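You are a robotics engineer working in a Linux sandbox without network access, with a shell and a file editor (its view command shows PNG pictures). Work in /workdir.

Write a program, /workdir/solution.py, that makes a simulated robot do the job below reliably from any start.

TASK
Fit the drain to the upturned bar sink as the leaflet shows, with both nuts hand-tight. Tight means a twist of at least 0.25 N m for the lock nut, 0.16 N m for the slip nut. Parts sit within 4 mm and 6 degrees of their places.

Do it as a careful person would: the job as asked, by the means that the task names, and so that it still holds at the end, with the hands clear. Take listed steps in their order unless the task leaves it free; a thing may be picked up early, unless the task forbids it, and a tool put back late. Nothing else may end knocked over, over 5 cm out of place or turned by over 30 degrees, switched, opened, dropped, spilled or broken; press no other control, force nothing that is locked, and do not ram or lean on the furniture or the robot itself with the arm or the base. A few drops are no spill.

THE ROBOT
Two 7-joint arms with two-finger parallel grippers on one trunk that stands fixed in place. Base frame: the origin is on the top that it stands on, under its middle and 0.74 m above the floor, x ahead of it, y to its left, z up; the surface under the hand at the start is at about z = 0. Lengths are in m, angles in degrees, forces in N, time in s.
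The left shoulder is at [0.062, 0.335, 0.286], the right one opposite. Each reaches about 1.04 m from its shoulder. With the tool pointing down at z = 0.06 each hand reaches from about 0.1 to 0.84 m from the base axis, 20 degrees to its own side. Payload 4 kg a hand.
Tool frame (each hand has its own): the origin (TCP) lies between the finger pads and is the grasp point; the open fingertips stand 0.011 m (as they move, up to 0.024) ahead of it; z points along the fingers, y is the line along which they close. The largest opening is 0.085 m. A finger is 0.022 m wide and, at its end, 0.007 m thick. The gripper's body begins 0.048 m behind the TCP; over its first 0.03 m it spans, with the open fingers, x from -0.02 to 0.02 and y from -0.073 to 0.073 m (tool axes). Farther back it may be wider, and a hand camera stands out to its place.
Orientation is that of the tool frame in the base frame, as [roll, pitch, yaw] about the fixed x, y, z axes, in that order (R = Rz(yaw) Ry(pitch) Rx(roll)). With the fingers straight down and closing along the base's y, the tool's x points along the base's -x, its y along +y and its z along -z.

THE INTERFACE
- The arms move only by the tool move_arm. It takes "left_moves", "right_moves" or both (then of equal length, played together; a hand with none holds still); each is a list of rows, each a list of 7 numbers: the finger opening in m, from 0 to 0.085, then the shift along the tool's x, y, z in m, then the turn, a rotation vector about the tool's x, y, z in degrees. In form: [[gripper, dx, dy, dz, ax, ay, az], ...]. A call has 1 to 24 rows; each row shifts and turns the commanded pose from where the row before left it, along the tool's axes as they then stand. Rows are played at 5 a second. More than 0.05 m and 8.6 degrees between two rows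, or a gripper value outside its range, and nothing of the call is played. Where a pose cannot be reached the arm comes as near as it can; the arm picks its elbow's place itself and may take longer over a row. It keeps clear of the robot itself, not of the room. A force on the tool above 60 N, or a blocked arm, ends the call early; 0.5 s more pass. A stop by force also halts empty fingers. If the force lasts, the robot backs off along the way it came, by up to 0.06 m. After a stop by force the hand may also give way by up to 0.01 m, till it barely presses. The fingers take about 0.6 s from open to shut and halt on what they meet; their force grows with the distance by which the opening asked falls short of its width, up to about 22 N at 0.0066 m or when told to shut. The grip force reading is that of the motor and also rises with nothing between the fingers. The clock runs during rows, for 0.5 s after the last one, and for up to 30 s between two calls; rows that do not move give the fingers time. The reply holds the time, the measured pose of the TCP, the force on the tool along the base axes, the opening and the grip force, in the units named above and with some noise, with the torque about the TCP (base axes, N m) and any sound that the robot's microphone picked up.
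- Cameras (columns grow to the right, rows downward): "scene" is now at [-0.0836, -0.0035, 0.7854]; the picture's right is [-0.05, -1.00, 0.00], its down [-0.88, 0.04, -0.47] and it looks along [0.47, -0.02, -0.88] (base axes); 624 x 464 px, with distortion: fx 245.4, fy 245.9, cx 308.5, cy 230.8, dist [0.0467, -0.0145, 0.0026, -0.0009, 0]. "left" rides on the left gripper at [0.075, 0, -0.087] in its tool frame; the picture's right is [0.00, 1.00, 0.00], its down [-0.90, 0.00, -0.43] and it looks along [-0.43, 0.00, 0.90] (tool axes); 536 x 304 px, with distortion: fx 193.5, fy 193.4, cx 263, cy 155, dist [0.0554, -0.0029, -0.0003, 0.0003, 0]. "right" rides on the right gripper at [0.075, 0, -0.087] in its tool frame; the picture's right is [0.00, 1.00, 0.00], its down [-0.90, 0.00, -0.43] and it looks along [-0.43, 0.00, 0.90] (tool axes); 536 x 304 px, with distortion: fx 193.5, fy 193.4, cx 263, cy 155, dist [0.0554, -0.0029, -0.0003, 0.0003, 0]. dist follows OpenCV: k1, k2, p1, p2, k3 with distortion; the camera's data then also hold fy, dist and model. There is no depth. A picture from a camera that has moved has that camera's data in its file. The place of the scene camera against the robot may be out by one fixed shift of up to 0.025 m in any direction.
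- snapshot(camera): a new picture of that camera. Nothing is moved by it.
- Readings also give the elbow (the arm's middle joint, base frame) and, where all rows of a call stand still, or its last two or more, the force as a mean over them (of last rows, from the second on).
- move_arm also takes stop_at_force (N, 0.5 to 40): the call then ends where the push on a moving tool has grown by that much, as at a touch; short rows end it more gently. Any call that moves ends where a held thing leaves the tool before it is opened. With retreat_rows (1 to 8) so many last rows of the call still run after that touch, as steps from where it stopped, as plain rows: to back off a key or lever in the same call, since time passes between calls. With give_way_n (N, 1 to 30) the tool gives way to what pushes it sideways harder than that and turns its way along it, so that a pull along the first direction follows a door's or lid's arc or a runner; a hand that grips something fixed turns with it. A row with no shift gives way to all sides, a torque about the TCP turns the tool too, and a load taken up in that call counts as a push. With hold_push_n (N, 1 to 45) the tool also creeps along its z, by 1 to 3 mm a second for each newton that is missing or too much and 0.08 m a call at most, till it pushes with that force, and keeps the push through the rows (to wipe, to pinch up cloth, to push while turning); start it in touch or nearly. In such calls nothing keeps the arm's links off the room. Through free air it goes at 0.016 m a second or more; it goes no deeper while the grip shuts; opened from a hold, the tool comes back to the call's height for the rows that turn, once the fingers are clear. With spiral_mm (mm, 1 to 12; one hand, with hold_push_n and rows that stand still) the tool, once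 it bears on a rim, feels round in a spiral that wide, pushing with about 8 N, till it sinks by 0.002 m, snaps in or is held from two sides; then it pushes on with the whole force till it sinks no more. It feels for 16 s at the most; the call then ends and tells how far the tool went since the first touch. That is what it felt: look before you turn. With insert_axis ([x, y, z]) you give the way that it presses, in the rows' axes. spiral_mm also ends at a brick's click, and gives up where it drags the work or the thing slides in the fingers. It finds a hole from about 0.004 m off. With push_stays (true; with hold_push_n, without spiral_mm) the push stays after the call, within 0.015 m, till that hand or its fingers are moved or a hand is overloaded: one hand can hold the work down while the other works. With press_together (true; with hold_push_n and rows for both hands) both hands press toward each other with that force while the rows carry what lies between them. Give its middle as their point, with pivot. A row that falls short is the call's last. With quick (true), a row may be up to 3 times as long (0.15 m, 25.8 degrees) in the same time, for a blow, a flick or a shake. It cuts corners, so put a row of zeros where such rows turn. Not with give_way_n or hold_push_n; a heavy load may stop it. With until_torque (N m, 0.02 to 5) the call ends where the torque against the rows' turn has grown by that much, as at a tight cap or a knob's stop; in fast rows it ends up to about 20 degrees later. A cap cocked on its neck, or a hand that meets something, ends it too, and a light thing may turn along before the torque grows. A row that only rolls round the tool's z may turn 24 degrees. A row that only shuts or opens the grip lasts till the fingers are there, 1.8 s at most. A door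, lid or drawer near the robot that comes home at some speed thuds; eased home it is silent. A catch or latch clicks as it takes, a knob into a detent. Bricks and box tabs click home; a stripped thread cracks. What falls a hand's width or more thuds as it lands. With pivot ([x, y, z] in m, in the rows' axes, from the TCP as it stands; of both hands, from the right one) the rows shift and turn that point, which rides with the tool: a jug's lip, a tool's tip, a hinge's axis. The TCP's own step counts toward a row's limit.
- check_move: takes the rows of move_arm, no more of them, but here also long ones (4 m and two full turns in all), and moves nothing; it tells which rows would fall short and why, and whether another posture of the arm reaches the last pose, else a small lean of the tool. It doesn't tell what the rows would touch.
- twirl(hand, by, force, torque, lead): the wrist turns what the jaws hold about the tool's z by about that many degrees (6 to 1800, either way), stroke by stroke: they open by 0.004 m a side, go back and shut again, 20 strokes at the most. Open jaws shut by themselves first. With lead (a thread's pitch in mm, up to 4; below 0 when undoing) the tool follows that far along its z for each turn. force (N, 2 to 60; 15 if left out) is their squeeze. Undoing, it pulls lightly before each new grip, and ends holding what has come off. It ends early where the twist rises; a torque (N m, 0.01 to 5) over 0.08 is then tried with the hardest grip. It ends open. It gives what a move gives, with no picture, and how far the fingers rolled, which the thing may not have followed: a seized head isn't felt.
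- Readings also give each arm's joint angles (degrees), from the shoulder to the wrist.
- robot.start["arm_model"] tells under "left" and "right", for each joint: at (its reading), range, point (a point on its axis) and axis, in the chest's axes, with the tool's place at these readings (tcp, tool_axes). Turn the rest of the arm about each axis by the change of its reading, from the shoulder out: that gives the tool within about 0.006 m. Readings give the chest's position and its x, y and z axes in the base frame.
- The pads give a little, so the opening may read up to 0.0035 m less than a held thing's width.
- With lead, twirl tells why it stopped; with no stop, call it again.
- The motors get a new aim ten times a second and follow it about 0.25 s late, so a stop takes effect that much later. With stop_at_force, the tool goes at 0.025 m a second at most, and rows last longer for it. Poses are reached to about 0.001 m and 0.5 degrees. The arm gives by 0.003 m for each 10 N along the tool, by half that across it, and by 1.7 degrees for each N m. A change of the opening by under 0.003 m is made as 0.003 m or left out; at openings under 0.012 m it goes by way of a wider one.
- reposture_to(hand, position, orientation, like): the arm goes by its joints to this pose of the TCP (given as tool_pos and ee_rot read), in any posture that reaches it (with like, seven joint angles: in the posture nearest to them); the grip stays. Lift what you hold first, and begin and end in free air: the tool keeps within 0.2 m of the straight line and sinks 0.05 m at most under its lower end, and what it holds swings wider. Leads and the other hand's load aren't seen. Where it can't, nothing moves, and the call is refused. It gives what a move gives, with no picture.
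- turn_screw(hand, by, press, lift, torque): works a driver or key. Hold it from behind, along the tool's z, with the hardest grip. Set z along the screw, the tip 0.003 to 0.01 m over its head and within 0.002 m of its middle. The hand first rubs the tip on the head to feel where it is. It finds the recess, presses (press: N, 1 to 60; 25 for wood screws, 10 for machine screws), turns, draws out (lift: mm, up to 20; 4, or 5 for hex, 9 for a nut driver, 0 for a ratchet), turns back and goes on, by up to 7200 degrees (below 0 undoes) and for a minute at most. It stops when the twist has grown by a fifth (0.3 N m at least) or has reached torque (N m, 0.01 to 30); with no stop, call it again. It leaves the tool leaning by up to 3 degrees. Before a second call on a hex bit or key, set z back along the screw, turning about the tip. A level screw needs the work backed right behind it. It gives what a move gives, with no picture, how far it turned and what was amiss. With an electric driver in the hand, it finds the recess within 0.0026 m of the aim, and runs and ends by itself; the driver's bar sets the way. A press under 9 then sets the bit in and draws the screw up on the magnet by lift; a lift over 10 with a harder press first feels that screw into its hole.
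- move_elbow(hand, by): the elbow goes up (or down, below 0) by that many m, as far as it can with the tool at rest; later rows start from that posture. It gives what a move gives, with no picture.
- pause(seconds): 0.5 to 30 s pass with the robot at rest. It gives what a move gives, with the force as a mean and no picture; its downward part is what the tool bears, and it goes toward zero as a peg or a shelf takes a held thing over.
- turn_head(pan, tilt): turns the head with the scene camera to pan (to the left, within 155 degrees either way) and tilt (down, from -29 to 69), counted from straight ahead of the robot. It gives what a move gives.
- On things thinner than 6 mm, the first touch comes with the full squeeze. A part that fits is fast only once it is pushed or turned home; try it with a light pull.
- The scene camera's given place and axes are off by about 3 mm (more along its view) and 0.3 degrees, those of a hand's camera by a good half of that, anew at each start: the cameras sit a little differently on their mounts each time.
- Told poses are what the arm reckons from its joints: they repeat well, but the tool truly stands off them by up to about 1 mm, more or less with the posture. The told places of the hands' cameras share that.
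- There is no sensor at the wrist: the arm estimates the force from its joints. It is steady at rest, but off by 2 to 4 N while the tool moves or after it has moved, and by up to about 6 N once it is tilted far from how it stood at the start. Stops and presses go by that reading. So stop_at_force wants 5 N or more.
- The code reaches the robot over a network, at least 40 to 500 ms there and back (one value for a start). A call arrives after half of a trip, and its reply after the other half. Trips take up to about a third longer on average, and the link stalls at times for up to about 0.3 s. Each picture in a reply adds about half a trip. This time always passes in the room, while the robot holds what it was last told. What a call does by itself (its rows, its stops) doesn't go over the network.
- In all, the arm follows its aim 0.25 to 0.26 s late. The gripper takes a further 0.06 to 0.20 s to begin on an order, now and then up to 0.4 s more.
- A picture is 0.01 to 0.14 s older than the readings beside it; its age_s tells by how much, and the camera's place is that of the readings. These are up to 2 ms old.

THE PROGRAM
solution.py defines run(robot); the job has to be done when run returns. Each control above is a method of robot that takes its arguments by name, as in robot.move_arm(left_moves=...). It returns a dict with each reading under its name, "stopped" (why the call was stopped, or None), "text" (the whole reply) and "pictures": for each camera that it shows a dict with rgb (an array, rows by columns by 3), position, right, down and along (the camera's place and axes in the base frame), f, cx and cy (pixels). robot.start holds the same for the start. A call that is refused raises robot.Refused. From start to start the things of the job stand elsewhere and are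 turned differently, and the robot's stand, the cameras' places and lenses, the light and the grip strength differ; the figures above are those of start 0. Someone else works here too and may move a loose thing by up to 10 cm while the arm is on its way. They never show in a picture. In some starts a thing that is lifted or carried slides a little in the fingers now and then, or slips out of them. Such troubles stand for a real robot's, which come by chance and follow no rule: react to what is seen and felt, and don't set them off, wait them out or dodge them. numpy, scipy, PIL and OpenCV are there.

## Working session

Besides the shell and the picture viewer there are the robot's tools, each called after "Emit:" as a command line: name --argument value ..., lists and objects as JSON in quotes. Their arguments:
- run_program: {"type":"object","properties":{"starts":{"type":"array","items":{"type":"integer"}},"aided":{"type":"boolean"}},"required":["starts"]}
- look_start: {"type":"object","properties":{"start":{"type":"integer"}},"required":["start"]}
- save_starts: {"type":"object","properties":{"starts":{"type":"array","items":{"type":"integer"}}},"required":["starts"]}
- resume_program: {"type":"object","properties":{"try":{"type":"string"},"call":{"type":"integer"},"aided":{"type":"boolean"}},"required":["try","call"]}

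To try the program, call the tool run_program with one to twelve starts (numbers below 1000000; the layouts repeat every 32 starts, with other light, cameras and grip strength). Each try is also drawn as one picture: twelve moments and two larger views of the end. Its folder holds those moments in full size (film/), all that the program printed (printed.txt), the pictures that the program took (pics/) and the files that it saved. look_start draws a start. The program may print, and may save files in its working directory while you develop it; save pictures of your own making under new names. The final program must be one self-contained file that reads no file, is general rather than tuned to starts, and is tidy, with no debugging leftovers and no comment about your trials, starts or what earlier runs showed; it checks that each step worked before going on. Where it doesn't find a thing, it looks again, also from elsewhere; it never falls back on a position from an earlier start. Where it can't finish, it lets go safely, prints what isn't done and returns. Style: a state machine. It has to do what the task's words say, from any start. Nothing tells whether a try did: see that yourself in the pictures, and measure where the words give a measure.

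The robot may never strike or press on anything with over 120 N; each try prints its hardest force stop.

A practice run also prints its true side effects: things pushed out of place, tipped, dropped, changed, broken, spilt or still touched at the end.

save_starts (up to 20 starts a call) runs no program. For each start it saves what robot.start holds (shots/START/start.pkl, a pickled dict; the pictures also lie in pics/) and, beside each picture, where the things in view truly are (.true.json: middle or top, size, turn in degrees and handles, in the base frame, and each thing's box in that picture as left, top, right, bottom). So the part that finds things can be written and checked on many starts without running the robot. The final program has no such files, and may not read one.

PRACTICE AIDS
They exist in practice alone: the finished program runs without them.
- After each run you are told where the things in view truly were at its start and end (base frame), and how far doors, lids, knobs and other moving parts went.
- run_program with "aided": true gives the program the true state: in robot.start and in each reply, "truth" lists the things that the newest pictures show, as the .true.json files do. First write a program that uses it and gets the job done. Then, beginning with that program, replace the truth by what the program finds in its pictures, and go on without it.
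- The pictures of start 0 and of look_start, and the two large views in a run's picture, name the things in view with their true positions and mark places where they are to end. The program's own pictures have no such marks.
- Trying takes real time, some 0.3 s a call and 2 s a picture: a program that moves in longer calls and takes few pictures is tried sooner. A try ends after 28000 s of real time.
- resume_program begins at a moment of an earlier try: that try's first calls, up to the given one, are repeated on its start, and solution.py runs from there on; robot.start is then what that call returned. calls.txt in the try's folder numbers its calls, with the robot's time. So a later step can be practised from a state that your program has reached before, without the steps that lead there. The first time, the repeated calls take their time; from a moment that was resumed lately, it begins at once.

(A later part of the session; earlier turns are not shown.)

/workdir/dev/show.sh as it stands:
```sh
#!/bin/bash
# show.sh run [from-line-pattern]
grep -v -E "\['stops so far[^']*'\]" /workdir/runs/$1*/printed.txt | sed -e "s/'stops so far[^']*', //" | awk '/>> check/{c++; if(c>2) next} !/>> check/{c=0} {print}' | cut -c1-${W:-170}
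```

```bash
cd /workdir; cat src/d_room.py src/e_arm.py
```

```text
# ---------------------------------------------------------------------------- the room

def rod(start, end, radius):
    """A cylinder, as foot, axis, length and radius, that covers both ends."""
    axis = unit(end - start)
    return start - radius * axis, axis, length(end - start) + 2 * radius, radius


def cylinders(part, pose):
    """Cylinders that together cover a part."""
    found = []
    for (r0, z0, _), (r1, z1, _) in zip(part.profile, part.profile[1:]):
        pieces = 0 if z1 <= z0 else 1 if r0 == r1 else 3
        for k in range(pieces):
            radius = max(r0 + (r1 - r0) * k / pieces, part.width / 2)
            found.append((pose.outward((z0 + (z1 - z0) * k / pieces) * UP), pose.axis,
                          (z1 - z0) / pieces, radius))
    return found


def cylinder_gap(points, foot, axis, extent, radius):
    offset = points - foot
    along = offset @ axis
    aside = np.sqrt(np.maximum(np.sum(offset * offset, axis=-1) - along ** 2, 0))
    return np.hypot(np.maximum(aside - radius, 0), np.maximum(np.maximum(-along, along - extent), 0))


def excess(value, scale):
    return (np.maximum(value, 0) / scale) ** 2


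class Room:
    """What is known to stand where, and where the pictures have shown free space."""
    CELL = 0.0125
    CORNER = np.array([-0.5, -1.0])
    LEVELS = np.array([0.0, 0.04, 0.09, 0.14, 0.20, 0.30])
    SINKAGE = 0.004     # fingertips may come this much nearer to what a part lies on

    def __init__(self, shoulders, pan):
        self.shoulders, self.pan = shoulders, pan
        self.sink = None
        self.fitted = {}        # part on the outlet: height of its foot
        self.loose = {}         # other part: its pose
        self.last_seen = {}     # part: where to begin looking for it
        self.cells = np.pad(np.dstack(np.mgrid[:128, :160]) * self.CELL + self.CORNER,
                            ((0, 0), (0, 0), (0, 1)))
        self.free = np.zeros((len(self.LEVELS) - 1, 128, 160), bool)
        self.bounds = self.leeway = None

    def on_outlet(self, z):
        return Pose(np.array([*self.sink.p[:2], z]), np.eye(3))

    def stack(self, without=None):
        return [(part, self.on_outlet(z)) for part, z in {OUTLET: SINK_TOP, **self.fitted}.items()
                if part is not without]

    def stack_top(self):
        return max(pose.p[2] + part.height for part, pose in self.stack())

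    def on_drain(self, part, pose):
        """Whether a loose part is round the outlet or on it."""
        return length((pose.outward(part.height / 2 * UP) - self.sink.p)[:2]) < 0.02 + part.radius

    def beside_sink(self, points):
        """How far points lie outside the bowl's wall; negative within it."""
        half = np.interp(points[..., 2], (0, SINK_TOP), SINK_HALF)[..., None]
        over = np.abs(self.sink.inward(points)[..., :2]) - half + 0.04
        return length(np.maximum(over, 0)) - 0.04

    def depth_within(self, points, without=None):
        """How deep points would be within the sink or the drain; the drain's mouth is open."""
        z, stack = points[:, 2], self.stack(without)
        girth = np.max([part.radius_at(z - pose.p[2]) for part, pose in stack], axis=0)
        in_drain = np.minimum(girth - length((points - self.sink.p)[:, :2]),
                              max(pose.p[2] + part.height for part, pose in stack) - 0.008 - z)
        return np.maximum(in_drain, np.minimum(-self.beside_sink(points), SINK_TOP - z))

    def behind_sink(self, points, eye):
        rays = eye - points
        return np.any([(self.beside_sink(points + rays * ((z - points[:, 2:]) / rays[:, 2:])) < 0)
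                       & (points[:, 2] < z - 0.01) for z in (0.04, 0.08, SINK_TOP)], axis=0)

    def screens(self, part):
        """The things that may hide a part, or be mistaken for it."""
        return self.stack(without=part) + [(other, pose) for other, pose in self.loose.items()
                                           if other is not part and other in (SHELL, TAILPIECE)]

    def trunk(self):
        ahead = heading(self.pan)
        return [(np.zeros(3), UP, 0.09, 0.052),
                rod(0.045 * ahead + 0.1 * UP, -0.085 * ahead + 0.1 * UP, 0.028),
                rod(0.1 * UP, -0.17 * ahead + 0.78 * UP, 0.024)]

    def gaps(self, points, without=None, extra=()):
        """The distances of points from the sink and from each other solid thing."""
        solids = [self.trunk(), [c for item in self.stack(without) for c in cylinders(*item)]]
        solids += [[(shoulder * [1, 1, 0], UP, 0.34, 0.048)] for shoulder in self.shoulders]
        solids += [cylinders(part, pose) for part, pose in self.loose.items() if part is not without]
        solids += [list(extra)] if extra else []
        above = points[..., 2] - SINK_TOP + self.SINKAGE
        return np.array([np.hypot(np.maximum(self.beside_sink(points), 0), np.maximum(above, 0))]
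                        + [np.min([cylinder_gap(points, *c) for c in solid], axis=0)
                           for solid in solids])

    def note(self, picture):
        """Whatever lies between a camera and bare table is free, and so is the air above it."""
        bare = cv2.morphologyEx((picture.table & (picture.cover == 0)).astype(np.uint8),
                                cv2.MORPH_OPEN, np.ones((5, 5), np.uint8))
        for level, z in enumerate(self.LEVELS[:-1]):
            self.free[level:] |= picture.at(bare, picture.pixels(self.cells + z * UP)) > 0
        patches = ndimage.label(ndimage.binary_opening(self.free[0], np.ones((3, 3))))[0]
        areas = np.bincount(patches.ravel()) * (np.arange(patches.max() + 1) > 0)
        table = self.cells[areas[patches] > 0.2 * areas.max()]
        around = [shoulder + circle(0.15, 0) for shoulder in self.shoulders]
        self.bounds = ConvexHull(np.vstack([table] + around)[:, :2]).equations
        known = self.beside_sink(self.cells) < 0.035
        for place, radius in ([(s, 0.07) for s in self.shoulders] + [(np.zeros(3), 0.12)]
                              + [(pose.p, part.radius + 0.025) for part, pose in self.loose.items()]):
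            known |= length((self.cells - place)[..., :2]) < radius
        known |= self.inside(self.cells) < 0
        self.leeway = np.array([ndimage.distance_transform_edt(free | known) * self.CELL
                                for free in self.free])

    def inside(self, points):
        """How far points lie within the table's edge, beyond which there may be a wall."""
        return -np.max(points[..., :2] @ self.bounds[:, :2].T + self.bounds[:, 2], axis=-1)

    def clearings(self, near):
        """Spots of bare table with room all round, nearest first."""
        spots = self.cells[::3, ::3][(self.free[0] & (self.leeway[0] > 0.08))[::3, ::3]]
        spots = spots[(self.gaps(spots).min(axis=0) > 0.09) & (self.inside(spots) > 0.12)]
        return spots[np.argsort(length(spots - near))]

    def doubt(self, points, radii):
        """A cost for each set of balls that comes near the table's edge or unknown things."""
        cell = np.clip(np.round((points[..., :2] - self.CORNER) / self.CELL).astype(int), 0,
                       np.array(self.free.shape[1:]) - 1)
        level = np.searchsorted(self.LEVELS[1:], points[..., 2] - radii)
        cost = excess(0.04 - np.min(self.inside(points) - radii, axis=-1), 0.02)
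        for k, leeway in enumerate(self.leeway):
            gap = np.where(level == k, leeway[cell[..., 0], cell[..., 1]] - radii, 1.0)
            cost += excess(0.035 - np.maximum(gap.min(axis=-1), 0), 0.02)
        return cost


# ---------------------------------------------------------------------------- the arms

UPPER_ARM, FOREARM, WRIST = 0.421, 0.314, 0.3095
# Balls that cover the hand behind its palm, with its camera: x, y, z and radius.
HAND_BALLS = np.array([(0.083, -0.01, -0.10, 0.026), (0.083, 0.01, -0.10, 0.026),
                       (0.06, -0.025, -0.16, 0.03), (0.06, 0.025, -0.16, 0.03),
                       (-0.035, 0, -0.103, 0.028), (0, 0, -0.11, 0.04), (0, 0, -0.16, 0.045),
                       (0, 0, -0.21, 0.045), (0, 0, -0.26, 0.045), (0, 0, -0.31, 0.05)])
SNUG, ROOMY = 0.003, 0.018      # least gap to other things at a grasp, and on the way
STANDOFF = 0.075                # from the last look at a part to the grasp


def backed(pose, by):
    return pose.moved(-by * pose.axis)


class Setback(Exception):
    """A step did not work; the job has to look how things stand and try again."""


class Link:
    """The robot's controls and its latest readings."""

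    def __init__(self, robot):
        self.robot = robot
        self.readings = robot.start

    def call(self, control, **arguments):
        try:
            reply = getattr(self.robot, control)(**arguments)
        except self.robot.Refused as refusal:
            raise Setback(f"{control} was refused: {refusal}") from refusal
        if "left_tool_pos" in reply:
            self.readings = reply
        return reply


class Arm:
    def __init__(self, link, name):
        self.link, self.name = link, name
        self.sense = 1 if name == "right" else -1       # of the first and the last joint
        start = link.readings
        self.shoulder = np.add(start["chest position"], start["arm_model"][name]["point"][1])
        self.shoulder[:2] = start["arm_model"][name]["point"][0][:2]
        self.room = self.other = None
        self.aim = self.pose            # the commanded pose, which the rows build on
        self.jaws = WIDEST
        self.mount = np.zeros(6)
        self.calibrated = False
        self.load = self.held = None    # the part in the jaws, and its pose in the tool frame
        self.gripped = 0.0              # the opening at which the jaws closed on it

    def reading(self, name):
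        return self.link.readings[f"{self.name}_{name}"]

    @property
    def pose(self):
        axes = Rotation.from_euler("xyz", self.reading("ee_rot"), degrees=True).as_matrix()
        return Pose(np.array(self.reading("tool_pos"), float), axes)

    @property
    def opening(self):
        return self.reading("opening")

    @property
    def joints(self):
        return np.array(self.reading("joint angles"), float)

    @property
    def slant(self):
        """The lean of the tool at which the held part stands upright."""
        return np.degrees(np.arctan2(self.held.axis[0], -self.held.axis[2]))

    def picture(self):
        data = self.link.call("snapshot", camera=self.name)["pictures"][self.name]
        return Picture(data, self.mount, self.pose, self.opening)

    def links(self):
        """Cylinders that cover this arm as it stands."""
        pose, elbow = self.pose, np.array(self.reading("elbow"))
        wrist = pose.p - WRIST * pose.axis
        return [rod(self.shoulder, elbow, 0.05), rod(elbow, wrist, 0.05),
                rod(wrist, pose.outward([0.03, 0, -0.06]), 0.075)]

    # ---- planning

    def elbows(self, wrists):
        """Where the elbow is for each place of the wrist, when it is kept high."""
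        reach = wrists - self.shoulder
        span = length(reach)
        cosine = (UPPER_ARM ** 2 + span ** 2 - FOREARM ** 2) / (2 * UPPER_ARM * span)
        rise = (np.arcsin(reach[..., 2] / span) + np.arccos(np.clip(cosine, -1, 1)))[..., None]
        return self.shoulder + UPPER_ARM * (np.cos(rise) * unit(reach * [1, 1, 0]) + np.sin(rise) * UP)

    def burden(self, poses, margin, opening=None, without=None, alone=False, passing=False):
        """A cost for each tool pose: infinite out of reach or within margin of something.

        The part named by without is no obstacle; with alone, the other arm will make way."""
        p, R = np.array([pose.p for pose in poses]), np.array([pose.R for pose in poses])
        wrist = p - WRIST * R[:, :, 2]
        reach, elbow = wrist - self.shoulder, self.elbows(wrist)
        span = length(reach)
        bend = np.degrees(np.arccos(np.clip(np.sum(unit(wrist - elbow) * R[:, :, 2], axis=1), -1, 1)))
        twist = np.abs(wrap(bearing(R[:, :, 1].T) + 90 - bearing(reach.T))) * (not passing)

        corners = gripper_blocks(self.jaws_width() if opening is None else opening)
        if self.load:
            corners += [self.held.outward(circle(r, z)) for r, z, _ in self.load.profile[1::2]]
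        balls = np.vstack([np.pad(np.vstack(corners), ((0, 0), (0, 1))), HAND_BALLS])
        points = np.concatenate([p[:, None] + np.einsum("nij,kj->nki", R, balls[:, :3]),
                                 np.stack([elbow, (elbow + wrist) / 2], axis=1)], axis=1)
        radii = np.append(balls[:, 3], [0.05, 0.05])
        other = [(self.other.shoulder, UP, 0.3, 0.05)] if alone else self.other.links()
        gaps = np.min(self.room.gaps(points, without, other) - radii, axis=-1)
        over_table = np.min(points[..., 2] - radii, axis=1) + Room.SINKAGE

        cost = (excess(0.30 - span, 0.025) + excess(span - 0.65, 0.04) + excess(bend - 95, 12)
                + excess(35 - bend, 7) + excess(twist - 80, 35) + excess(0.03 - gaps, 0.012).sum(axis=0)
                + self.room.doubt(points, radii))
        fits = ((span > 0.258) & (span < 0.718) & (bend < 113) & (twist < 150)
                & (np.abs(bearing(reach.T)) < 165) & (gaps.min(axis=0) > margin) & (over_table > margin))
        return np.where(fits, cost, np.inf)

    def jaws_width(self):
        return self.opening if self.load else self.jaws

    def polar(self, pose):
        """A pose as the wrist's bearing and distance from the shoulder, height, twist and lean."""
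        reach = pose.p - WRIST * pose.axis - self.shoulder
        return np.array([bearing(reach), length(reach[:2]), pose.p[2],
                         wrap(pose.yaw - bearing(reach)), pose.lean])

    def from_polar(self, around, out, z, twist, lean):
        R = attitude(around + twist, lean)
        p = self.shoulder + out * heading(around) + WRIST * R[:, 2]
        return Pose(np.array([p[0], p[1], z]), R)

    def sweep(self, first, last):
        """Poses between two polar poses."""
        count = 1 + int(np.max(np.abs(last - first) / (7, 0.03, 0.04, 15, 10)))
        return [self.from_polar(*step) for step in np.linspace(first, last, count + 1)[1:]]

    def routes(self, goal):
        """Ways to the goal, best first: up, round the shoulder, and down."""
        first, last = self.polar(self.aim), self.polar(goal)
        wound = self.sense * self.joints[6]
        first[3] = wound + wrap(first[3] - wound)
        high = max(first[2], last[2], 0.37)
        found = []
        for start, end, out in itertools.product(
                {min(first[2] + rise, high) for rise in (0, 0.05, 0.11, 0.2, 1)},
                {min(last[2] + rise, high) for rise in (0, 0.08, 1)}, (None, 0.19, 0.3, 0.42)):
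            if out and min(start, end) < high:
                continue
            stops = [np.array([*first[:2], start, *first[3:]]), np.array([*last[:2], end, *last[3:]])]
            if out:
                stops[1:1] = [np.array([stop[0], out, high, stop[3], 0]) for stop in stops]
            up = self.sweep(first, stops[0]) if start > first[2] else []
            across = [pose for a, b in zip(stops, stops[1:]) for pose in self.sweep(a, b)]
            route = up + across + (self.sweep(stops[-1], last) if end > last[2] else [])
            cost = self.crossing_cost(route[:-1], goal)
            if min(start, end) == high and not out:
                cost = min(cost, 1000)
            travel = sum(length(b.p - a.p) for a, b in zip([self.aim] + route, route))
            found.append((cost + 2 * travel, route[:-1] + [goal]))
        return [route for cost, route in sorted(found, key=rating) if np.isfinite(cost)]

    def crossing_cost(self, poses, goal):
        """The cost of passing these poses; straight above the ends a snug gap will do."""
        if not poses:
            return 0.0
        at_ends = [min(length((pose.p - end.p)[:2]) + end.apart(pose)[1] / 200
                       for end in (self.aim, goal)) < 0.02 for pose in poses]
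        cost = self.burden(poses, np.where(at_ends, -0.001, ROOMY), passing=True)
        return np.max(np.where(at_ends & np.isfinite(cost), 0, cost))

    # ---- moving

    def rows(self, poses):
        steps = [b.seen_from(a) for a, b in zip([self.aim] + poses, poses)]
        return [[float(v) for v in (self.jaws, *step.p,
                                    *Rotation.from_matrix(step.R).as_rotvec(degrees=True))]
                for step in steps]

    def can_follow(self, poses):
        poses = poses[::-1][::-(-len(poses) // 24)][::-1]
        try:
            reply = self.link.call("check_move", **{f"{self.name}_moves": self.rows(poses)})
        except Setback:
            return False
        return "would fall short" not in reply["text"]

    def follow(self, poses, step=0.035, swing=8.0, **guards):
        """Play a path. Gives why it was stopped, if it was."""
        aims = []
        for a, b in zip([self.aim] + poses, poses):
            count = int(np.max(np.divide(a.apart(b), (step, swing)))) + 1
            aims += [a.toward(b, (k + 1) / count) for k in range(count)]
        for k in range(0, len(aims), 24):
            batch = aims[k:k + 24]
            reply = self.link.call("move_arm", **{f"{self.name}_moves": self.rows(batch)}, **guards)
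            far, angle = self.pose.apart(batch[-1])
            self.aim = self.pose if reply["stopped"] or far > 0.002 or angle > 1.5 else batch[-1]
            self.check_hold(reply)
            if reply["stopped"] or far > 0.012 or angle > 6:
                return reply["stopped"] or "the arm fell short"
        return None

    def go(self, poses, **pace):
        stopped = self.follow(poses, **pace)
        if stopped:
            raise Setback(f"the {self.name} arm was stopped: {stopped}")

    def settle(self, goal):
        """Go straight to a nearby pose and take out what is left of the error."""
        self.go([goal, goal], step=0.015, swing=5)
        far, angle = self.pose.apart(goal)
        if far > 0.0008 or angle > 0.8:
            self.aim = self.pose
            self.go([goal, goal])

    def route_to(self, goal, then=()):
        """A route that the arm can follow, and the poses after it; None if there is none."""
        return next((route for route in self.routes(goal)[:3]
                     if self.can_follow(route + list(then))), None)

    def travel(self, goals, onward=lambda goal: (), opening=None):
        """Go to the first of these poses that can be got to, and be gone on from."""
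        self.jaws = opening or self.jaws
        for goal in goals:
            route = self.route_to(goal, onward(goal))
            if route:
                for k in range(0, len(route), 9):
                    self.go(route[k:k + 9], step=0.03 if self.load else 0.045)
                    self.straighten()
                self.go([goal])
                return goal
        raise Setback(f"the {self.name} hand has no way to where it is needed")

    def straighten(self):
        """Bring a strayed elbow back up, so that the arm stands as it was planned."""
        wrist = self.aim.outward(-WRIST * UP)
        around, upper = bearing(wrist - self.shoulder), self.elbows(wrist) - self.shoulder
        regular = [self.sense * around, np.degrees(np.arctan2(upper @ heading(around), upper[2])), 0]
        for _ in range(int((abs(self.joints[2]) + 15) // 35)):
            like = self.joints
            like[:3] += min(1, 35 / (abs(like[2]) + 1)) * (regular - like[:3])
            try:
                reply = self.link.call(
                    "reposture_to", hand=self.name, position=self.aim.p.tolist(), like=like.tolist(),
                    orientation=Rotation.from_matrix(self.aim.R).as_euler("xyz", degrees=True).tolist())
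            except Setback:
                return
            if reply["stopped"]:
                self.aim = self.pose
            self.check_hold(reply)

    def feel_toward(self, goal, force=8.0, step=0.005):
        """Go slowly toward a pose. Tells whether something was touched on the way."""
        stopped = self.follow([goal], step=step, stop_at_force=force)
        if stopped and "force" not in stopped:
            raise Setback(f"the {self.name} arm was stopped: {stopped}")
        return bool(stopped)

    def rise(self, by):
        self.go([self.aim.moved(max(by, 0) * UP)], step=0.02)

    def withdraw(self):
        """Leave a low spot: upward, or backward if the robot's own body is above."""
        if self.can_follow([self.aim.moved(z * UP) for z in (0.03, 0.07, 0.12)]):
            self.rise(0.04)
        else:
            self.go([self.aim.moved(0.005 * UP), backed(self.aim, STANDOFF)], step=0.02)

    def set_jaws(self, opening):
        self.jaws = min(opening, WIDEST)
        self.follow([self.aim])

    def grasp(self, part, pose, width):
        """Shut the jaws on a part that has this pose."""
        self.set_jaws(0.0)
        if not width - 0.004 < self.opening < width + 0.0025:
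            raise Setback(f"the jaws did not close on the {part.name}")
        held = pose.seen_from(self.pose)
        middle = held.outward(part.height / 2 * UP)
        middle[1] = np.sign(middle[1]) * WALL if part in RINGS else 0.0
        axis = unit(held.axis * [1, 0, 1])
        self.held = Pose(middle - part.height / 2 * axis, frame_along(axis))
        self.load, self.gripped = part, self.opening

    def release(self, opening):
        self.load = None
        self.set_jaws(opening)

    def twirl(self, by, torque):
        """Screw a nut on from above. Gives how far the fingers rolled and if the twist rose."""
        before = self.joints[6]
        reply = self.link.call("twirl", hand=self.name, by=by, torque=torque, lead=1000 * PITCH)
        self.aim, self.jaws = self.pose, max(self.opening, 0.072)
        wound = self.sense * (self.joints[6] - before)
        self.go([Pose(self.aim.p, self.aim.R @ turn(share * wound * UP)) for share in (0.3, 0.6, 1)])
        if reply["stopped"] and "twist" not in reply["stopped"]:
            raise Setback(f"the nut could not be turned: {reply['stopped']}")
        return reply["fingers rolled"], bool(reply["stopped"])

    def stroke(self, arc, width, torque):
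        """Shut the jaws and swing along an arc. Gives the angle swung and if the twist rose."""
        self.set_jaws(0.0)
        if abs(self.opening - width) > 0.008:
            raise Setback("the jaws did not close on the nut")
        stopped = self.follow(arc[1:], until_torque=torque)
        if stopped and "torque" not in stopped and "twist" not in stopped:
            raise Setback(f"the nut could not be turned: {stopped}")
        return abs(wrap(self.pose.yaw - arc[0].yaw)), bool(stopped)

    def check_hold(self, reply):
        if self.load and ("left the tool" in (reply["stopped"] or "") or self.opening < 0.5 * self.gripped):
            part, self.load = self.load, None
            self.room.last_seen[part] = self.pose.outward(self.held.p)
            raise Setback(f"the {part.name} slipped out of the jaws")
```

```bash
cd /workdir; cat src/f_eyes.py; cat dev/z_dev.py dev/drops.py dev/x3.py dev/ds.py dev/ed.py
```

```text
# ---------------------------------------------------------------------------- finding things

LEVEL = np.eye(3)[:2]
CLOSE_MATCH, FAR_MATCH = 0.6, 0.4       # least match in a hand's picture and in the scene's


def locate_sink(room, picture, held=()):
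    """Update the sink's pose from a picture. Tells whether its pads show there."""
    others = room.stack() + list(held) if room.sink else []
    for guess in (room.sink, None):
        if guess is None:
            guess, others = search_sink(picture), list(held)
        shifts = grid(0.036, 0.0015, LEVEL)
        merit = picture.match(pad_outline(guess, picture.camera.p, others), guess, "dark", shifts)
        match, pose = fit_sink(picture, guess.moved(shifts[merit.argmax()]), others)
        if match > 0.65:
            room.sink = pose
            return True
    return False


def calibrate(room, views):
    """The mount's error that makes the pads in (picture, edges) from several sides agree."""
    def misses(x):
        sink = nudged(room.sink, np.array([x[6], x[7], 0, 0, 0, x[8]]))
        for picture, _ in views:
            picture.remount(x[:6])
        return np.concatenate([edge_misses(picture, sink, edges) for picture, edges in views])

    x = solve(misses, np.zeros(9), np.array([0.002, 0.002, 0.003, 0.2, 0.2, 0.2, 0.02, 0.02, 5]))
    room.sink = nudged(room.sink, np.array([x[6], x[7], 0, 0, 0, x[8]]))
    return x[:6]


def supports(room, picture, part, near, reach, fallen, propped):
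    """Sets of spots in a picture on which a part might rest."""
    levels = [0.0] + [SINK_TOP] * fallen + [REST_TOP] * (part in RINGS or propped)
    if propped:
        levels += list(np.arange(SINK_TOP + 0.02, room.stack_top() + 0.01, 0.02))
    for z in levels:
        spots = picture.ground(z, 3 if propped else 2)
        if near is not None:
            spots = spots[length((spots - near)[:, :2]) < reach]
        from_outlet = length((spots - room.sink.p)[:, :2])
        if z > SINK_TOP:
            yield spots[from_outlet < 0.03 + part.radius / 2]
        elif z == SINK_TOP:
            yield spots[room.beside_sink(spots) < 0]
        else:
            keep = (room.beside_sink(spots) > 0) & (length(spots[:, :2]) > 0.05)
            for other, pose in room.loose.items():
                if other is not part and other.tint == part.tint:
                    keep &= length((spots - pose.p)[:, :2]) > other.radius
            yield spots[keep & (room.inside(spots) > -0.1)]


def postures(part):
    """Sets of axes with which a part might rest, the likely ones first."""
    yield [UP], False
    if part in (WASHER, TAILPIECE, SLIP_NUT, SHELL):
        yield [-UP] + [heading(a) for a in range(0, 360, 15)] * (part is TAILPIECE), False
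    tilts = (12, 25, 40) if part in RINGS + (SHELL,) else (18, 40, 65, 90)
    yield [UP] + [turn(tilt * heading(a)) @ UP for tilt in tilts for a in range(0, 360, 30)], True


def plausible(room, picture, part, pose, slack):
    """Whether a part could have this pose: it is not within anything, and most of it shows."""
    points, eye = pose.outward(part.cloud), picture.camera.p
    if room.depth_within(points, without=part).max() > slack:
        return False
    shows = picture.sees(points) & ~room.behind_sink(points, eye)
    for other, at in room.screens(part):
        shows &= cast(other, at.inward(eye), (points - eye) @ at.R)[0] > 1
    if shows.mean() < 0.55:
        return False
    face = shows & (cast(part, pose.inward(eye), (points - eye) @ pose.R)[1] > 0.5)
    colour = picture.at(picture.colour, picture.pixels(points[face])).sum(axis=0) / max(face.sum(), 1)
    if part.tint == "bright" and colour[2] < 0.72 * colour[1]:      # brass, not steel
        return False
    if part is TAILPIECE:       # the dark pads have much the same outline
        return colour[2] > 0.87
    return len(part_outline(part, pose, eye, (), part.radius / 8).points) > 55


def fit_resting(room, picture, part, guess):
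    """Fit a part near a guess; unless it is clearly propped up, it rests as in the guess."""
    others = room.screens(part)
    on_sink = guess.p[2] > SINK_TOP - 0.03
    match, pose = fit_part(picture, part, guess, (0.01, 0.01, 0, 0, 0, 8), others,
                           either=on_sink)
    if picture.hand is not None:
        better, loose = fit_part(picture, part, pose, (0.005, 0.005, 0.005, 8, 8, 8), others,
                                 either=on_sink)
        if better > match + 0.08:
            pose, match = loose, better
    if part in RINGS + (LOCK_NUT,) and pose.axis[2] < 0:
        pose = pose.carrying(Pose(part.height * UP, turn([180, 0, 0])))
    return match, pose


def sight(room, picture, part, near=None, reach=0.15, effort=1, shun=()):
    """The pose of a part in a picture, or None."""
    match, pose = best_match(room, picture, part, near, reach, effort, shun)
    return pose if match > (FAR_MATCH if picture.hand is None else CLOSE_MATCH) else None


def best_match(room, picture, part, near=None, reach=0.15, effort=1, shun=()):
    """What looks most like a part, as match and pose. More effort tries less likely postures."""
    best = (0.0, None)
    for stage, (axes, propped) in enumerate(itertools.islice(postures(part), effort)):
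        if stage == 2 and best[0] > 0.78:
            break
        guesses = []
        for spots in supports(room, picture, part, near, reach, effort > 1, propped):
            for place in shun:
                spots = spots[length((spots - place)[:, :2]) > 0.035]
            for axis in axes:
                guesses += search_part(picture, part, axis, spots)
        guesses = (guess for _, guess in sorted(guesses, key=rating, reverse=True)
                   if plausible(room, picture, part, guess, 0.012))
        for guess in itertools.islice(guesses, 4 + 3 * stage):
            match, pose = fit_resting(room, picture, part, guess)
            if match - 0.03 * stage > best[0] and plausible(room, picture, part, pose, 0.005):
                best = (match - 0.03 * stage, pose)
    return best


def fit_held(picture, part, held):
    """Where a held part now is in the tool frame: as it was, unless it has clearly slid.

    A part between the jaws can only sink and pitch; a ring, pinched by its wall, can do more."""
    hand, ring, starts = picture.hand, part in RINGS, []
    axes, before = attitude(hand.yaw), hand.carrying(held)
    unmoved, _ = fit_part(picture, part, before, (5e-4, 5e-4, 5e-4, 0, 1, 0), (), axes, True)
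    slides = np.array([(x, 0, z) for x in range(-10 * ring, 10 * ring + 1, 2)
                       for z in range(-2, 13)]) @ axes.T / 1000
    for pitch, droop in itertools.product((0, -7, 7, -14, 14, -22, 22), (0, -8, 8) if ring else [0]):
        guess = nudged(before, np.array([0, 0, 0, droop, pitch, 0]), axes, (part.grip + 0.004) * UP)
        outline = part_outline(part, guess, picture.camera.p)
        merit = picture.match(outline, guess, part.tint, slides, True) - 0.004 * abs(pitch)
        starts.append((merit.max(), guess.moved(slides[merit.argmax()])))
    spread = (0.003, 0.002, 0.003, 5, 5, 0) if ring else (7e-4, 5e-4, 0.002, 0, 3, 0)
    match, pose = fit_part(picture, part, max(starts, key=rating)[1], spread, (), axes, True)
    return pose.seen_from(hand) if match > max(unmoved + (0.06 if ring else 0.15), 0.55) else held


def fit_seated(room, picture, part):
    """The pose of a part at its place on the outlet, square or cocked; None if it is not there."""
    seat, others = room.on_outlet(part.seat), room.stack(without=part)
    square, _ = fit_part(picture, part, seat, (4e-4, 4e-4, 0.001, 0, 0, 0), others, either=True)
    if part in NUTS:        # turning squares a nut up
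        return seat if square > 0.4 else None
    guesses = [lying(part, seat.p, axis) for axis in [UP, *unit(circle(0.18, 1, 6))]]
    match, pose = max((fit_part(picture, part, guess, (0.003, 0.003, 0.003, 6, 6, 0), others,
                                either=True) for guess in guesses), key=rating)
    if match > max(square + (0.04 if part in RINGS else 0.12), CLOSE_MATCH) and not seated(room, part, pose):
        return pose
    return seat if square > 0.55 else None


def seated(room, part, pose):
    return (angle_between(pose.axis, UP) < 5 and pose.p[2] < part.seat + 0.003
            and length((pose.p - room.sink.p)[:2]) < 0.0035 and pose.p[2] > part.seat - 0.005)


def rib_bearing(picture, ring):
    """The bearing of the rest's ribs, which show through the ring that lies on them."""
    x, y = np.mgrid[-0.04:0.04:0.001, -0.04:0.04:0.001]
    level = ring.p + np.dstack([x, y, 0 * x])
    uv = picture.pixels(level).astype(np.float32)
    flat = cv2.remap(picture.tinted("light"), uv[..., 0], uv[..., 1], cv2.INTER_LINEAR)
    along_x, along_y = np.gradient(cv2.GaussianBlur(flat, (0, 0), 1.0))
    slopes = (along_x + 1j * along_y)[(np.hypot(x, y) < 0.038) & picture.sees(level)]
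    return np.degrees(np.angle(np.sum(slopes ** 2))) / 2 + 90




# ======== development harness
import pickle, time, traceback
DEV = dict(truth={}, n=0, job=None, log=[], state='')
_call = Link.call
def call(self, control, **a):
    r = _call(self, control, **a)
    DEV['n'] += 1
    if control == 'snapshot':
        DEV['truth'] = {t['name'].replace('flanged ', ''): t for t in r.get('truth', [])}
    elif control != 'check_move':
        ex = [l for l in r['text'].split('\n') if not l.startswith(('clock','left_','right_','chest','head pan','taken','left joints','right joints'))]
        if ex: print('     >>', DEV['n'], control, [e[:110] for e in ex])
    elif 'fall short' in r['text']:
        print('     >> check', r['text'][-150:].replace('\n', ' '))
    return r
Link.call = call
_pinit = Picture.__init__
def pinit(self, data, mount, hand=None, opening=None):
    _pinit(self, data, mount, hand, opening)
    job = DEV['job']; self.truth = DEV['truth']
    ok, jpg = cv2.imencode('.png', data['rgb'])
    d = {k: v for k, v in data.items() if k != 'rgb'}
    rec = dict(n=DEV['n'], state=DEV['state'], data=d, png=jpg, mount=mount, hand=None if hand is None else (hand.p, hand.R), opening=opening, truth=self.truth,
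               part=job.undone[0].name if job.undone else None, arm=job.arm.name, load=bool(job.arm.load), held=None if job.arm.held is None else (job.arm.held.p, job.arm.held.R),
               sink=None if job.room.sink is None else (job.room.sink.p, job.room.sink.R), fitted={p.name: z for p, z in job.room.fitted.items()})
    with open('log.pkl', 'ab') as f: pickle.dump(rec, f)
Picture.__init__ = pinit
def mm(v): return np.round(np.asarray(v) * 1000, 1).tolist()
def err(part, pose, picture):
    t = picture.truth.get(part.name)
    s = 'at %s tilt %.0f' % (mm(pose.p), angle_between(pose.axis, UP))
    if t: s += ' err %s (true tilt %s)' % (mm(pose.outward(part.height / 2 * UP) - t['centre']), t['tilt'])
    return s
def hook(name, show):
    f = globals()[name]
    def g(*a, **k):
        r = f(*a, **k); s = show(r, *a, **k)
        if s: print('   ', DEV['n'], name, s)
        return r
    globals()[name] = g
def _sink(r, room, picture, held=()):
    t = picture.truth.get('bar sink')
    return '%s %s yaw %.1f' % (r, mm(room.sink.p[:2]) if room.sink else None, bearing(room.sink.R[:, 0]) if room.sink else 0) + (' err %s' % mm(room.sink.p[:2] - t['centre'][:2]) if t and r else '')
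hook('locate_sink', _sink)
hook('calibrate', lambda r, room, v: '%d views %s %s sink %s' % (len(v), mm(r[:3]), np.round(r[3:], 2), mm(room.sink.p[:2])))
def _best(r, room, picture, part, near=None, reach=0, effort=1, shun=()):
    m, pose = r; mine = part is DEV['job'].part
    t = picture.truth.get(part.name)
    good = pose is not None and t and length(pose.outward(part.height / 2 * UP) - t['centre']) < (0.01 if picture.hand is not None else 0.04)
    if not mine and (m < (0.6 if picture.hand is not None else 0.4) or good or not picture.truth): return
    return '%s e%d %.2f %s' % (part.name, effort, m, err(part, pose, picture) if pose else (t and (t['centre'], t['tilt'])))
hook('best_match', _best)
_again = Job.look_again
def again(self, picture, sure, enough):
    m, p = fit_resting(self.room, picture, self.part, self.room.loose[self.part])
    print('   ', DEV['n'], 'again %.2f' % m, err(self.part, p, picture))
    return _again(self, picture, sure, enough)
Job.look_again = again
def _held(r, picture, part, held):
    pose = picture.hand.carrying(r)
    return 'kept ' + err(part, pose, picture) if r is held else 'SLIDE %s %.1f  %s' % (mm(r.p - held.p), angle_between(r.axis, held.axis), err(part, pose, picture))
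hook('fit_held', _held)
def _seat(r, room, picture, part):
    t = picture.truth.get(part.name)
    return '%s %s' % (part.name, r and '%s tilt %.0f' % (mm(r.p - room.on_outlet(part.seat).p), angle_between(r.axis, UP))) + (' true %s %s tilt %s yaw %s' % (t['centre'], t['foot_top_z'], t['tilt'], t['yaw']) if t else '')
hook('fit_seated', _seat)
def method(cls, name, show):
    f = getattr(cls, name)
    def g(self, *a, **k):
        r = f(self, *a, **k); print('   ', DEV['n'], self.name, name, show(self, r, *a, **k)); return r
    setattr(cls, name, g)
method(Arm, 'travel', lambda s, r, *a, **k: '%s yaw %.0f lean %.0f q %s' % (np.round(r.p, 3), wrap(r.yaw), r.lean, np.round(s.reading('joint angles')).astype(int).tolist()))
method(Arm, 'feel_toward', lambda s, r, goal, **k: '%s left %s F %s' % (r, mm(goal.p - s.pose.p), s.reading('wrist_force')) + (' foot %.4f' % s.pose.outward(s.held.p)[2] if s.load else ''))
method(Arm, 'grasp', lambda s, r, *a: 'opening %.4f force %s held %s slant %.0f' % (s.opening, s.reading('grasp_force'), mm(s.held.p), s.slant))
method(Arm, 'stroke', lambda s, r, *a: '%.0f %s opening %.4f Mz %s F %s q %s' % (r[0], r[1], s.opening, s.reading('moment')[2], s.reading('wrist_force'), np.round(s.joints[4:]).astype(int).tolist()))
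def state(name):
    f = getattr(Job, name)
    def g(self):
        DEV['state'] = name
        print('== %s [%s] call %d t=%.0f' % (name, self.undone[0].name if self.undone else '', DEV['n'], self.link.readings['clock']))
        return f(self)
    setattr(Job, name, g)
for n in 'survey find pick set_aside place check fetch press_ring tighten_lock_nut tighten_slip_nut confirm recover finish give_up'.split():
    if hasattr(Job, n): state(n)
def run(robot):
    job = DEV['job'] = Job(robot)
    try:
        if 'dev_main' in globals(): dev_main(job)
        else: job.run()
    except Exception:
        print(traceback.format_exc()[-1500:])
import random
_c2 = Link.call
def dropcall(self, control, **a):
    job = DEV['job']; arm = job.arm if job else None
    key = arm and arm.name + '_moves'
    if control == 'move_arm' and arm.load and DEV['state'] == 'place' and DROPS.get(arm.load.name, 0) > 0 and key in a and 'stop_at_force' not in a:
        rows = a[key]
        if RNG.random() < len(rows) / 22 or length((arm.pose.p - job.room.sink.p)[:2]) < 0.07:
            k = RNG.randrange(len(rows)); DROPS[arm.load.name] -= 1
            rows = [list(r) for r in rows[:k + 2]]
            for r in rows[k:]: r[0] = min(arm.opening + 0.008, WIDEST)
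            _c2(self, control, **{key: rows})
            print('   ## DROP', arm.load.name, 'from', np.round(arm.pose.p, 3)); arm.aim = arm.pose
            return _c2(self, control, **{key: [[0.0] * 7]})
    return _c2(self, control, **a)
Link.call = dropcall
def skip_to(job, part):
    for p in PARTS[:PARTS.index(part)]:
        job.room.fitted[p] = TIGHT_SEAT.get(p, p.seat); job.tight.add(p); job.room.loose.pop(p, None)
RNG = random.Random()
DROPS = {'rubber gasket': 3, 'friction ring': 3}
def dev_main(job):
    global PARTS
    RNG.seed(int(1e4 * job.link.readings['left_tool_pos'][0]))
    Job.tighten_lock_nut = Job.finish
    _n = Job.next_step
    Job.next_step = lambda s: s.finish if s.part is SHELL else _n(s)
    job.run()
import sys,glob,json,re,os,time,cv2,numpy as np
sys.path.insert(0,'/workdir/dev')
from mont import mont
src=''.join(open(f).read() for f in sorted(glob.glob('/workdir/src/[a-z]_*.py')))
exec(compile(src,'sol','exec'))
A0=np.column_stack([[0,1,0],[-0.9026,0,-0.4307],[-0.4307,0,0.9026]])
NAMES={p.name:p for p in PARTS}; NAMES['flanged tailpiece']=TAILPIECE
def pic(f,opening=0.085,mount=np.zeros(6)):
    d=json.load(open(f.replace('.png','.json'))); d['rgb']=cv2.imread(f)[:,:,::-1].copy()
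    hand=None
    if 'scene' not in f:
        R=np.column_stack([d[k] for k in('right','down','along')])@A0.T
        hand=Pose(np.array(d['position'])-R@CAMERA,R)
    p=Picture(d,mount,hand,opening); p.bgr=d['rgb'][:,:,::-1].copy(); p.f=f
    return p
def truth(k):
    T={}
    for c in('scene','left','right'):
        for t in json.load(open('/workdir/shots/%d/pics/000_%s.true.json'%(k%32,c)))['things']: T[t['name']]=t
    return T
def draw(p,items,s=4,half=60,centre=None,mask=True):
    im=cv2.resize(p.bgr,None,fx=s,fy=s,interpolation=cv2.INTER_CUBIC)
    if mask:
        for c in cv2.findContours(cv2.resize((p.cover==0).astype(np.uint8),None,fx=s,fy=s,interpolation=0),cv2.RETR_LIST,cv2.CHAIN_APPROX_NONE)[0]: cv2.polylines(im,[c],True,(255,255,0),1)
    U=[]
    for o,pose in items:
        uv,n=p.trace(o,pose);U.append(uv)
        for a,b in zip((uv+.5)*s-.5,n):
            cv2.circle(im,tuple(int(v*16) for v in a),14,(0,255,0),-1,cv2.LINE_AA,4)
    if centre is None:
        U=np.vstack(U);centre=(U.min(0)+U.max(0))/2
    if half is None: return im
    return cv2.getRectSubPix(im,(int(2*half*s),int(2*half*s)),tuple(float(v) for v in np.array(centre)*s))
import pickle
def load(run):
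    out=[]
    with open(glob.glob('/workdir/runs/%s*/log.pkl'%run)[0],'rb') as f:
        while True:
            try: out.append(pickle.load(f))
            except EOFError: return out
def rpic(r):
    d=dict(r['data']); d['rgb']=cv2.imdecode(r['png'],1)
    p=Picture(d,r['mount'],None if r['hand'] is None else Pose(*r['hand']),r['opening']); p.bgr=d['rgb'][:,:,::-1].copy(); p.truth=r['truth']; p.n=r['n']
    return p
def rroom(r):
    room=Room([np.array([.06,.33,.286]),np.array([.06,-.33,.286])],0); room.sink=Pose(*r['sink']); room.fitted={NAMES[k]:v for k,v in r['fitted'].items()}
    room.bounds=np.array([[1,0,-2.]]); return room
def tpose(r,part):
    t=r['truth'].get(part.name)
    return t and Pose(np.array(t['centre'])-part.height/2*UP,np.eye(3))
def crop(p,point,half=50,s=4):
    return draw(p,[],s,half,p.pixels(np.array(point)),False)

def checked(run,r):
    if r['state'] not in('check','confirm') or r['hand'] is None: return None
    if int(run[:3])>=23 and r['state']=='check' and r['fitted']: return NAMES[list(r['fitted'])[-1]]
    return r['part'] and NAMES[r['part']]
RUNS=sorted(os.path.basename(os.path.dirname(f)) for f in glob.glob('/workdir/runs/*/log.pkl'))
def sub(f,old,new,count=1):
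    f='/workdir/src/'+f; s=open(f).read(); assert old in s,(f,old); open(f,'w').write(s.replace(old,new,count))
def between(f,a,b,new):
    f='/workdir/src/'+f; s=open(f).read(); i=s.index(a); j=s.index(b,i) if b else len(s); open(f,'w').write(s[:i]+new+s[j:])
```

```bash
cd /workdir; dev/show.sh 026_start4 | head -150
```

```text
== survey [rubber gasket] call 0 t=0
    1 locate_sink True [307.8, -75.1] yaw 89.9 err [-2.2, 4.9]
    10 right travel [ 0.265 -0.685  0.38 ] yaw -60 lean 0 q [-49, 13, 16, 78, -4, 89, 4]
    15 left travel [0.301 0.395 0.38 ] yaw 15 lean 0 q [8, -10, 19, 102, 3, 88, -4]
    16 best_match rubber gasket e1 0.98 at [342.9, 317.2, 18.0] tilt 0 err [-3.1, 12.2, -0.5] (true tilt 0)
    16 best_match rubber gasket e1 0.98 at [343.0, 317.2, 18.0] tilt 0 err [-3.0, 12.2, -0.5] (true tilt 0)
== find [rubber gasket] call 16 t=34
    19 left travel [ 0.322 -0.05   0.256] yaw -119 lean 25 q [31, 20, -11, 98, -24, 59, 89]
    20 locate_sink True [310.8, -79.8] yaw 90.0 err [0.8, 0.2]
    23 left travel [ 0.305 -0.051  0.256] yaw -79 lean 25 q [45, 9, -5, 112, -19, 38, 42]
    24 locate_sink True [310.5, -79.3] yaw 90.0 err [0.5, 0.7]
    28 left travel [ 0.282 -0.08   0.256] yaw 1 lean 25 q [81, 20, 5, 98, 27, 60, -91]
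    29 locate_sink True [310.2, -79.1] yaw 90.0 err [0.2, 0.9]
    29 calibrate 3 views [0.1, -0.2, 0.8] [-0.01  0.08  0.  ] sink [310.2, -79.6]
    34 left travel [0.378 0.353 0.175] yaw 45 lean 0 q [2, 12, 8, 121, -2, 47, -39]
    35 best_match rubber gasket e3 0.96 at [347.4, 304.9, 18.0] tilt 0 err [1.4, -0.1, -0.5] (true tilt 0)
== fetch [rubber gasket] call 35 t=71
== pick [rubber gasket] call 35 t=71
    38 left travel [0.397 0.297 0.112] yaw 66 lean -8 q [4, 24, 7, 120, -15, 41, -51]
    39 again 0.93 at [347.3, 304.1, 18.0] tilt 0 err [1.3, -0.9, -0.5] (true tilt 0)
    41 left feel_toward False left [0.6, 0.0, -0.0] F [0.3, 0.7, 0.4]
    43 again 0.80 at [347.4, 303.5, 18.0] tilt 0 err [1.4, -1.5, -0.5] (true tilt 0)
    44 left grasp opening 0.0116 force 31.4 held [-0.4, -48.5, 20.1] slant -8
== place [rubber gasket] call 46 t=93
     >> 48 move_arm ['heard: thud']
   ## DROP rubber gasket from [0.392 0.287 0.261]
Setback: the rubber gasket slipped out of the jaws.
== recover [rubber gasket] call 49 t=97
== find [rubber gasket] call 50 t=99
    53 left travel [0.372 0.348 0.175] yaw 60 lean 0 q [4, 11, 9, 122, -2, 47, -54]
    54 best_match rubber gasket e3 0.89 at [371.2, 309.1, 18.0] tilt 0 err [1.2, 0.1, -0.5] (true tilt 0)
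== fetch [rubber gasket] call 54 t=102
== pick [rubber gasket] call 54 t=102
    59 left travel [-0.025  0.183  0.38 ] yaw -120 lean 0 q [85, -22, -19, 108, -7, 92, 17]
    64 right travel [ 0.333 -0.096  0.257] yaw -35 lean 0 q [36, 11, -5, 105, 1, 65, -77]
    65 locate_sink True [311.7, -81.4] yaw 89.7 err [1.7, -1.4]
    68 right travel [ 0.285 -0.094  0.256] yaw 25 lean 25 q [44, -8, -14, 129, 19, 38, -45]
    69 locate_sink True [312.2, -80.5] yaw 89.8 err [2.2, -0.5]
    72 right travel [ 0.296 -0.057  0.257] yaw 125 lean 0 q [46, 10, -3, 104, 1, 65, 75]
    73 locate_sink True [311.4, -79.8] yaw 89.6 err [1.4, 0.2]
    73 calibrate 3 views [-1.3, 0.3, -0.1] [-0.09  0.19  0.03] sink [311.4, -80.6]
    77 right travel [0.409 0.276 0.112] yaw 65 lean 8 q [63, 58, 9, 49, -10, 66, 10]
    78 again 0.93 at [372.5, 307.9, 18.0] tilt 0 err [2.5, -1.1, -0.5] (true tilt 0)
    80 right feel_toward False left [0.3, 0.1, 1.1] F [0.4, 0.6, 0.3]
    82 again 0.94 at [371.7, 307.4, 16.9] tilt 0 err [1.7, -1.6, -1.6] (true tilt 0)
    83 right grasp opening 0.0123 force 31.5 held [1.2, -48.5, 19.0] slant 8
== place [rubber gasket] call 85 t=162
     >> 87 move_arm ['heard: thud']
   ## DROP rubber gasket from [0.418 0.072 0.222]
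Setback: the rubber gasket slipped out of the jaws.
== recover [rubber gasket] call 88 t=168
== find [rubber gasket] call 89 t=169
    92 right travel [0.386 0.114 0.181] yaw 60 lean 10 q [60, 32, 11, 87, -9, 52, 14]
    93 best_match rubber gasket e3 0.95 at [389.9, 109.6, 15.1] tilt 11 err [2.1, 0.5, 4.5] (true tilt 11)
== fetch [rubber gasket] call 93 t=172
== pick [rubber gasket] call 93 t=172
    96 right travel [0.425 0.149 0.108] yaw 143 lean 3 q [46, 52, -11, 62, 5, 69, 88]
    97 best_match friction ring e1 0.67 at [309.6, 174.0, 0.0] tilt 0 err [1.6, -1.0, -18.0] (true tilt 0)
    97 again 0.96 at [389.6, 109.1, 11.8] tilt 12 err [1.9, 0.0, 1.3] (true tilt 11)
    100 right feel_toward False left [0.3, 0.4, -0.1] F [0.3, 0.0, 0.1]
    101 again 0.94 at [389.9, 107.8, 9.7] tilt 12 err [2.2, -1.2, -0.8] (true tilt 11)
    102 right grasp opening 0.0116 force 32.0 held [-0.4, -48.5, 17.5] slant -8
== place [rubber gasket] call 104 t=195
   ## DROP rubber gasket from [0.368 0.016 0.276]
Setback: the rubber gasket slipped out of the jaws.
== recover [rubber gasket] call 107 t=201
== find [rubber gasket] call 108 t=202
    114 left travel [0.18 0.45 0.38] yaw 45 lean 0 q [-10, -23, 20, 109, 7, 92, -17]
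    117 right travel [0.302 0.014 0.368] yaw 135 lean 0 q [47, 15, -11, 78, 3, 87, 77]
    118 locate_sink True [311.5, -80.3] yaw 89.7 err [1.5, -0.3]
    118 best_match rubber gasket e3 0.94 at [349.9, 10.2, 127.0] tilt 0 err [0.9, -0.8, -0.5] (true tilt 0)
== fetch [rubber gasket] call 118 t=217
== pick [rubber gasket] call 118 t=217
    121 right travel [0.379 0.049 0.227] yaw 135 lean -4 q [48, 30, -7, 83, 8, 69, 78]
    122 again 0.91 at [350.4, 10.8, 127.0] tilt 0 err [1.4, -0.2, -0.5] (true tilt 0)
    124 right feel_toward False left [-0.7, 0.4, -0.5] F [-0.9, 0.4, 1.5]
    125 again 0.87 at [350.6, 10.6, 127.0] tilt 0 err [1.6, -0.4, -0.5] (true tilt 0)
    126 right grasp opening 0.0116 force 32.6 held [0.4, -48.5, 22.2] slant -4
== place [rubber gasket] call 128 t=235
    131 right travel [ 0.345 -0.045  0.24 ] yaw 135 lean -4 q [42, 17, -8, 100, 7, 64, 82]
    132 fit_held SLIDE [-2.8, 0.5, 0.9] 0.9  at [313.9, -82.1, 217.3] tilt 1 err [1.9, -2.1, -1.2] (true tilt 0)
    132 locate_sink True [311.9, -80.6] yaw 89.7 err [1.9, -0.6]
    134 right feel_toward False left [-0.2, 0.4, 0.0] F [-0.5, -0.1, -0.9] foot 0.1611
== check [rubber gasket] call 136 t=248
    139 right travel [ 0.282 -0.05   0.232] yaw 135 lean -12 q [53, 14, -11, 107, 16, 64, 64]
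    140 locate_sink True [311.8, -80.6] yaw 89.7 err [1.8, -0.6]
    140 fit_seated rubber gasket [0.0, 0.0, 0.0] tilt 0 true [0.31, -0.081, 0.129] [0.127, 0.13] tilt 0 yaw -143.0
== find [friction ring] call 140 t=251
    143 right travel [0.276 0.21  0.175] yaw 135 lean 0 q [62, 44, -13, 67, 10, 70, 60]
    144 best_match friction ring e3 0.97 at [310.1, 175.3, 18.0] tilt 0 err [2.1, -0.7, -0.0] (true tilt 0)
== fetch [friction ring] call 144 t=257
== pick [friction ring] call 144 t=257
    147 right travel [0.356 0.154 0.112] yaw 81 lean 8 q [56, 41, -2, 86, -3, 46, 26]
    148 again 0.96 at [310.6, 174.8, 18.0] tilt 0 err [2.6, -1.2, -0.0] (true tilt 0)
    151 right feel_toward False left [-0.1, -0.2, -0.1] F [-0.8, 1.4, 0.6]
    153 again 0.96 at [310.0, 174.3, 16.6] tilt 0 err [2.0, -1.7, -1.4] (true tilt 0)
    154 right grasp opening 0.0116 force 32.3 held [0.0, -48.5, 20.2] slant 8
== place [friction ring] call 156 t=282
     >> 158 move_arm ['stopped in row 4 (right hand): the held thing left the tool; the commanded pose is now the measured one']
   ## DROP friction ring from [0.364 0.139 0.144]
Setback: the friction ring slipped out of the jaws.
== recover [friction ring] call 159 t=285
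== find [friction ring] call 160 t=286
    163 right travel [0.322 0.168 0.181] yaw 75 lean 10 q [61, 34, 0, 85, -4, 52, 16]
    164 best_match friction ring e3 0.97 at [359.0, 195.3, 0.0] tilt 0 err [1.0, -1.7, -10.0] (true tilt 11)
== fetch [friction ring] call 164 t=289
== pick [friction ring] call 164 t=289
    167 right travel [0.393 0.161 0.099] yaw 45 lean -0 q [60, 49, 9, 70, -8, 62, -6]
    168 again 0.47 at [358.4, 195.5, 0.0] tilt 0 err [0.4, -1.5, -10.0] (true tilt 11)
    168 best_match friction ring e3 0.95 at [359.4, 195.5, 8.9] tilt 11 err [1.6, -1.6, -1.2] (true tilt 11)
== pick [friction ring] call 168 t=299
    171 right travel [0.365 0.143 0.106] yaw -15 lean -11 q [61, 49, 19, 73, -26, 68, -51]
    172 again 0.97 at [359.2, 196.1, 8.9] tilt 11 err [1.4, -1.0, -1.2] (true tilt 11)
     >> 174 move_arm ['stopped in row 12 (right hand): the force on the tool changed by as much as was asked; the commanded pose now ']
    174 right feel_toward True left [-2.0, 0.7, -13.0] F [-1.3, 0.0, 1.1]
Setback: the fingers met something on the way to the friction ring.
== recover [friction ring] call 175 t=318
== find [friction ring] call 176 t=319
    183 left travel [-0.025  0.183  0.38 ] yaw -120 lean 0 q [109, -20, -6, 108, -2, 92, 6]
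    187 right travel [0.377 0.191 0.181] yaw -15 lean 10 q [69, 45, 11, 63, 2, 70, -76]
    188 best_match friction ring e3 0.98 at [359.0, 196.7, 7.7] tilt 9 err [1.2, -0.3, -2.3] (true tilt 11)
== fetch [friction ring] call 188 t=338
== pick [friction ring] call 188 t=338
    191 right travel [0.392 0.15  0.103] yaw 30 lean -3 q [48, 49, -8, 71, 0, 61, -24]
    192 again 0.96 at [358.5, 196.5, 7.7] tilt 9 err [0.6, -0.5, -2.3] (true tilt 11)
    194 right feel_toward False left [-0.5, 0.7, -1.1] F [1.0, 0.1, 2.1]
    195 again 0.88 at [359.3, 195.5, 7.7] tilt 9 err [1.5, -1.5, -2.3] (true tilt 11)
Setback: the jaws did not close on the friction ring.
== recover [friction ring] call 196 t=357
== find [friction ring] call 199 t=360
    202 right travel [0.376 0.205 0.181] yaw 30 lean 10 q [61, 42, -1, 69, 7, 60, -36]
    203 best_match friction ring e3 0.94 at [360.6, 187.8, 11.2] tilt 12 err [2.7, -0.3, 1.2] (true tilt 11)
== fetch [friction ring] call 203 t=364
== pick [friction ring] call 203 t=364
    207 right travel [0.426 0.184 0.101] yaw 91 lean 2 q [46, 59, -11, 50, 0, 76, 38]
    208 again 0.95 at [360.7, 187.4, 11.2] tilt 12 err [2.9, -0.7, 1.2] (true tilt 11)
    210 right feel_toward False left [0.1, 0.3, -2.3] F [0.1, -0.4, 5.3]
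    211 again 0.95 at [359.0, 186.2, 8.1] tilt 11 err [1.2, -1.8, -1.9] (true tilt 11)
Setback: the jaws did not close on the friction ring.
== recover [friction ring] call 212 t=385
== find [friction ring] call 215 t=388
    218 right travel [0.359 0.205 0.181] yaw 90 lean 10 q [52, 42, -10, 71, 2, 60, 30]
    219 best_match friction ring e3 0.95 at [356.7, 186.1, 0.0] tilt 0 err [0.7, -1.9, -10.0] (true tilt 11)
== fetch [friction ring] call 219 t=392
== pick [friction ring] call 219 t=392
    222 right travel [0.399 0.162 0.099] yaw 60 lean -0 q [55, 50, 0, 69, 0, 61, 5]
    223 again 0.52 at [356.6, 187.1, 0.0] tilt 0 err [0.6, -0.9, -10.0] (true tilt 11)
    223 best_match friction ring e3 0.98 at [357.4, 187.1, 8.2] tilt 11 err [1.6, -1.0, -1.8] (true tilt 11)
== pick [friction ring] call 223 t=403
    227 right travel [0.342 0.148 0.11 ] yaw 135 lean 10 q [48, 47, -11, 75, -2, 63, 80]
```

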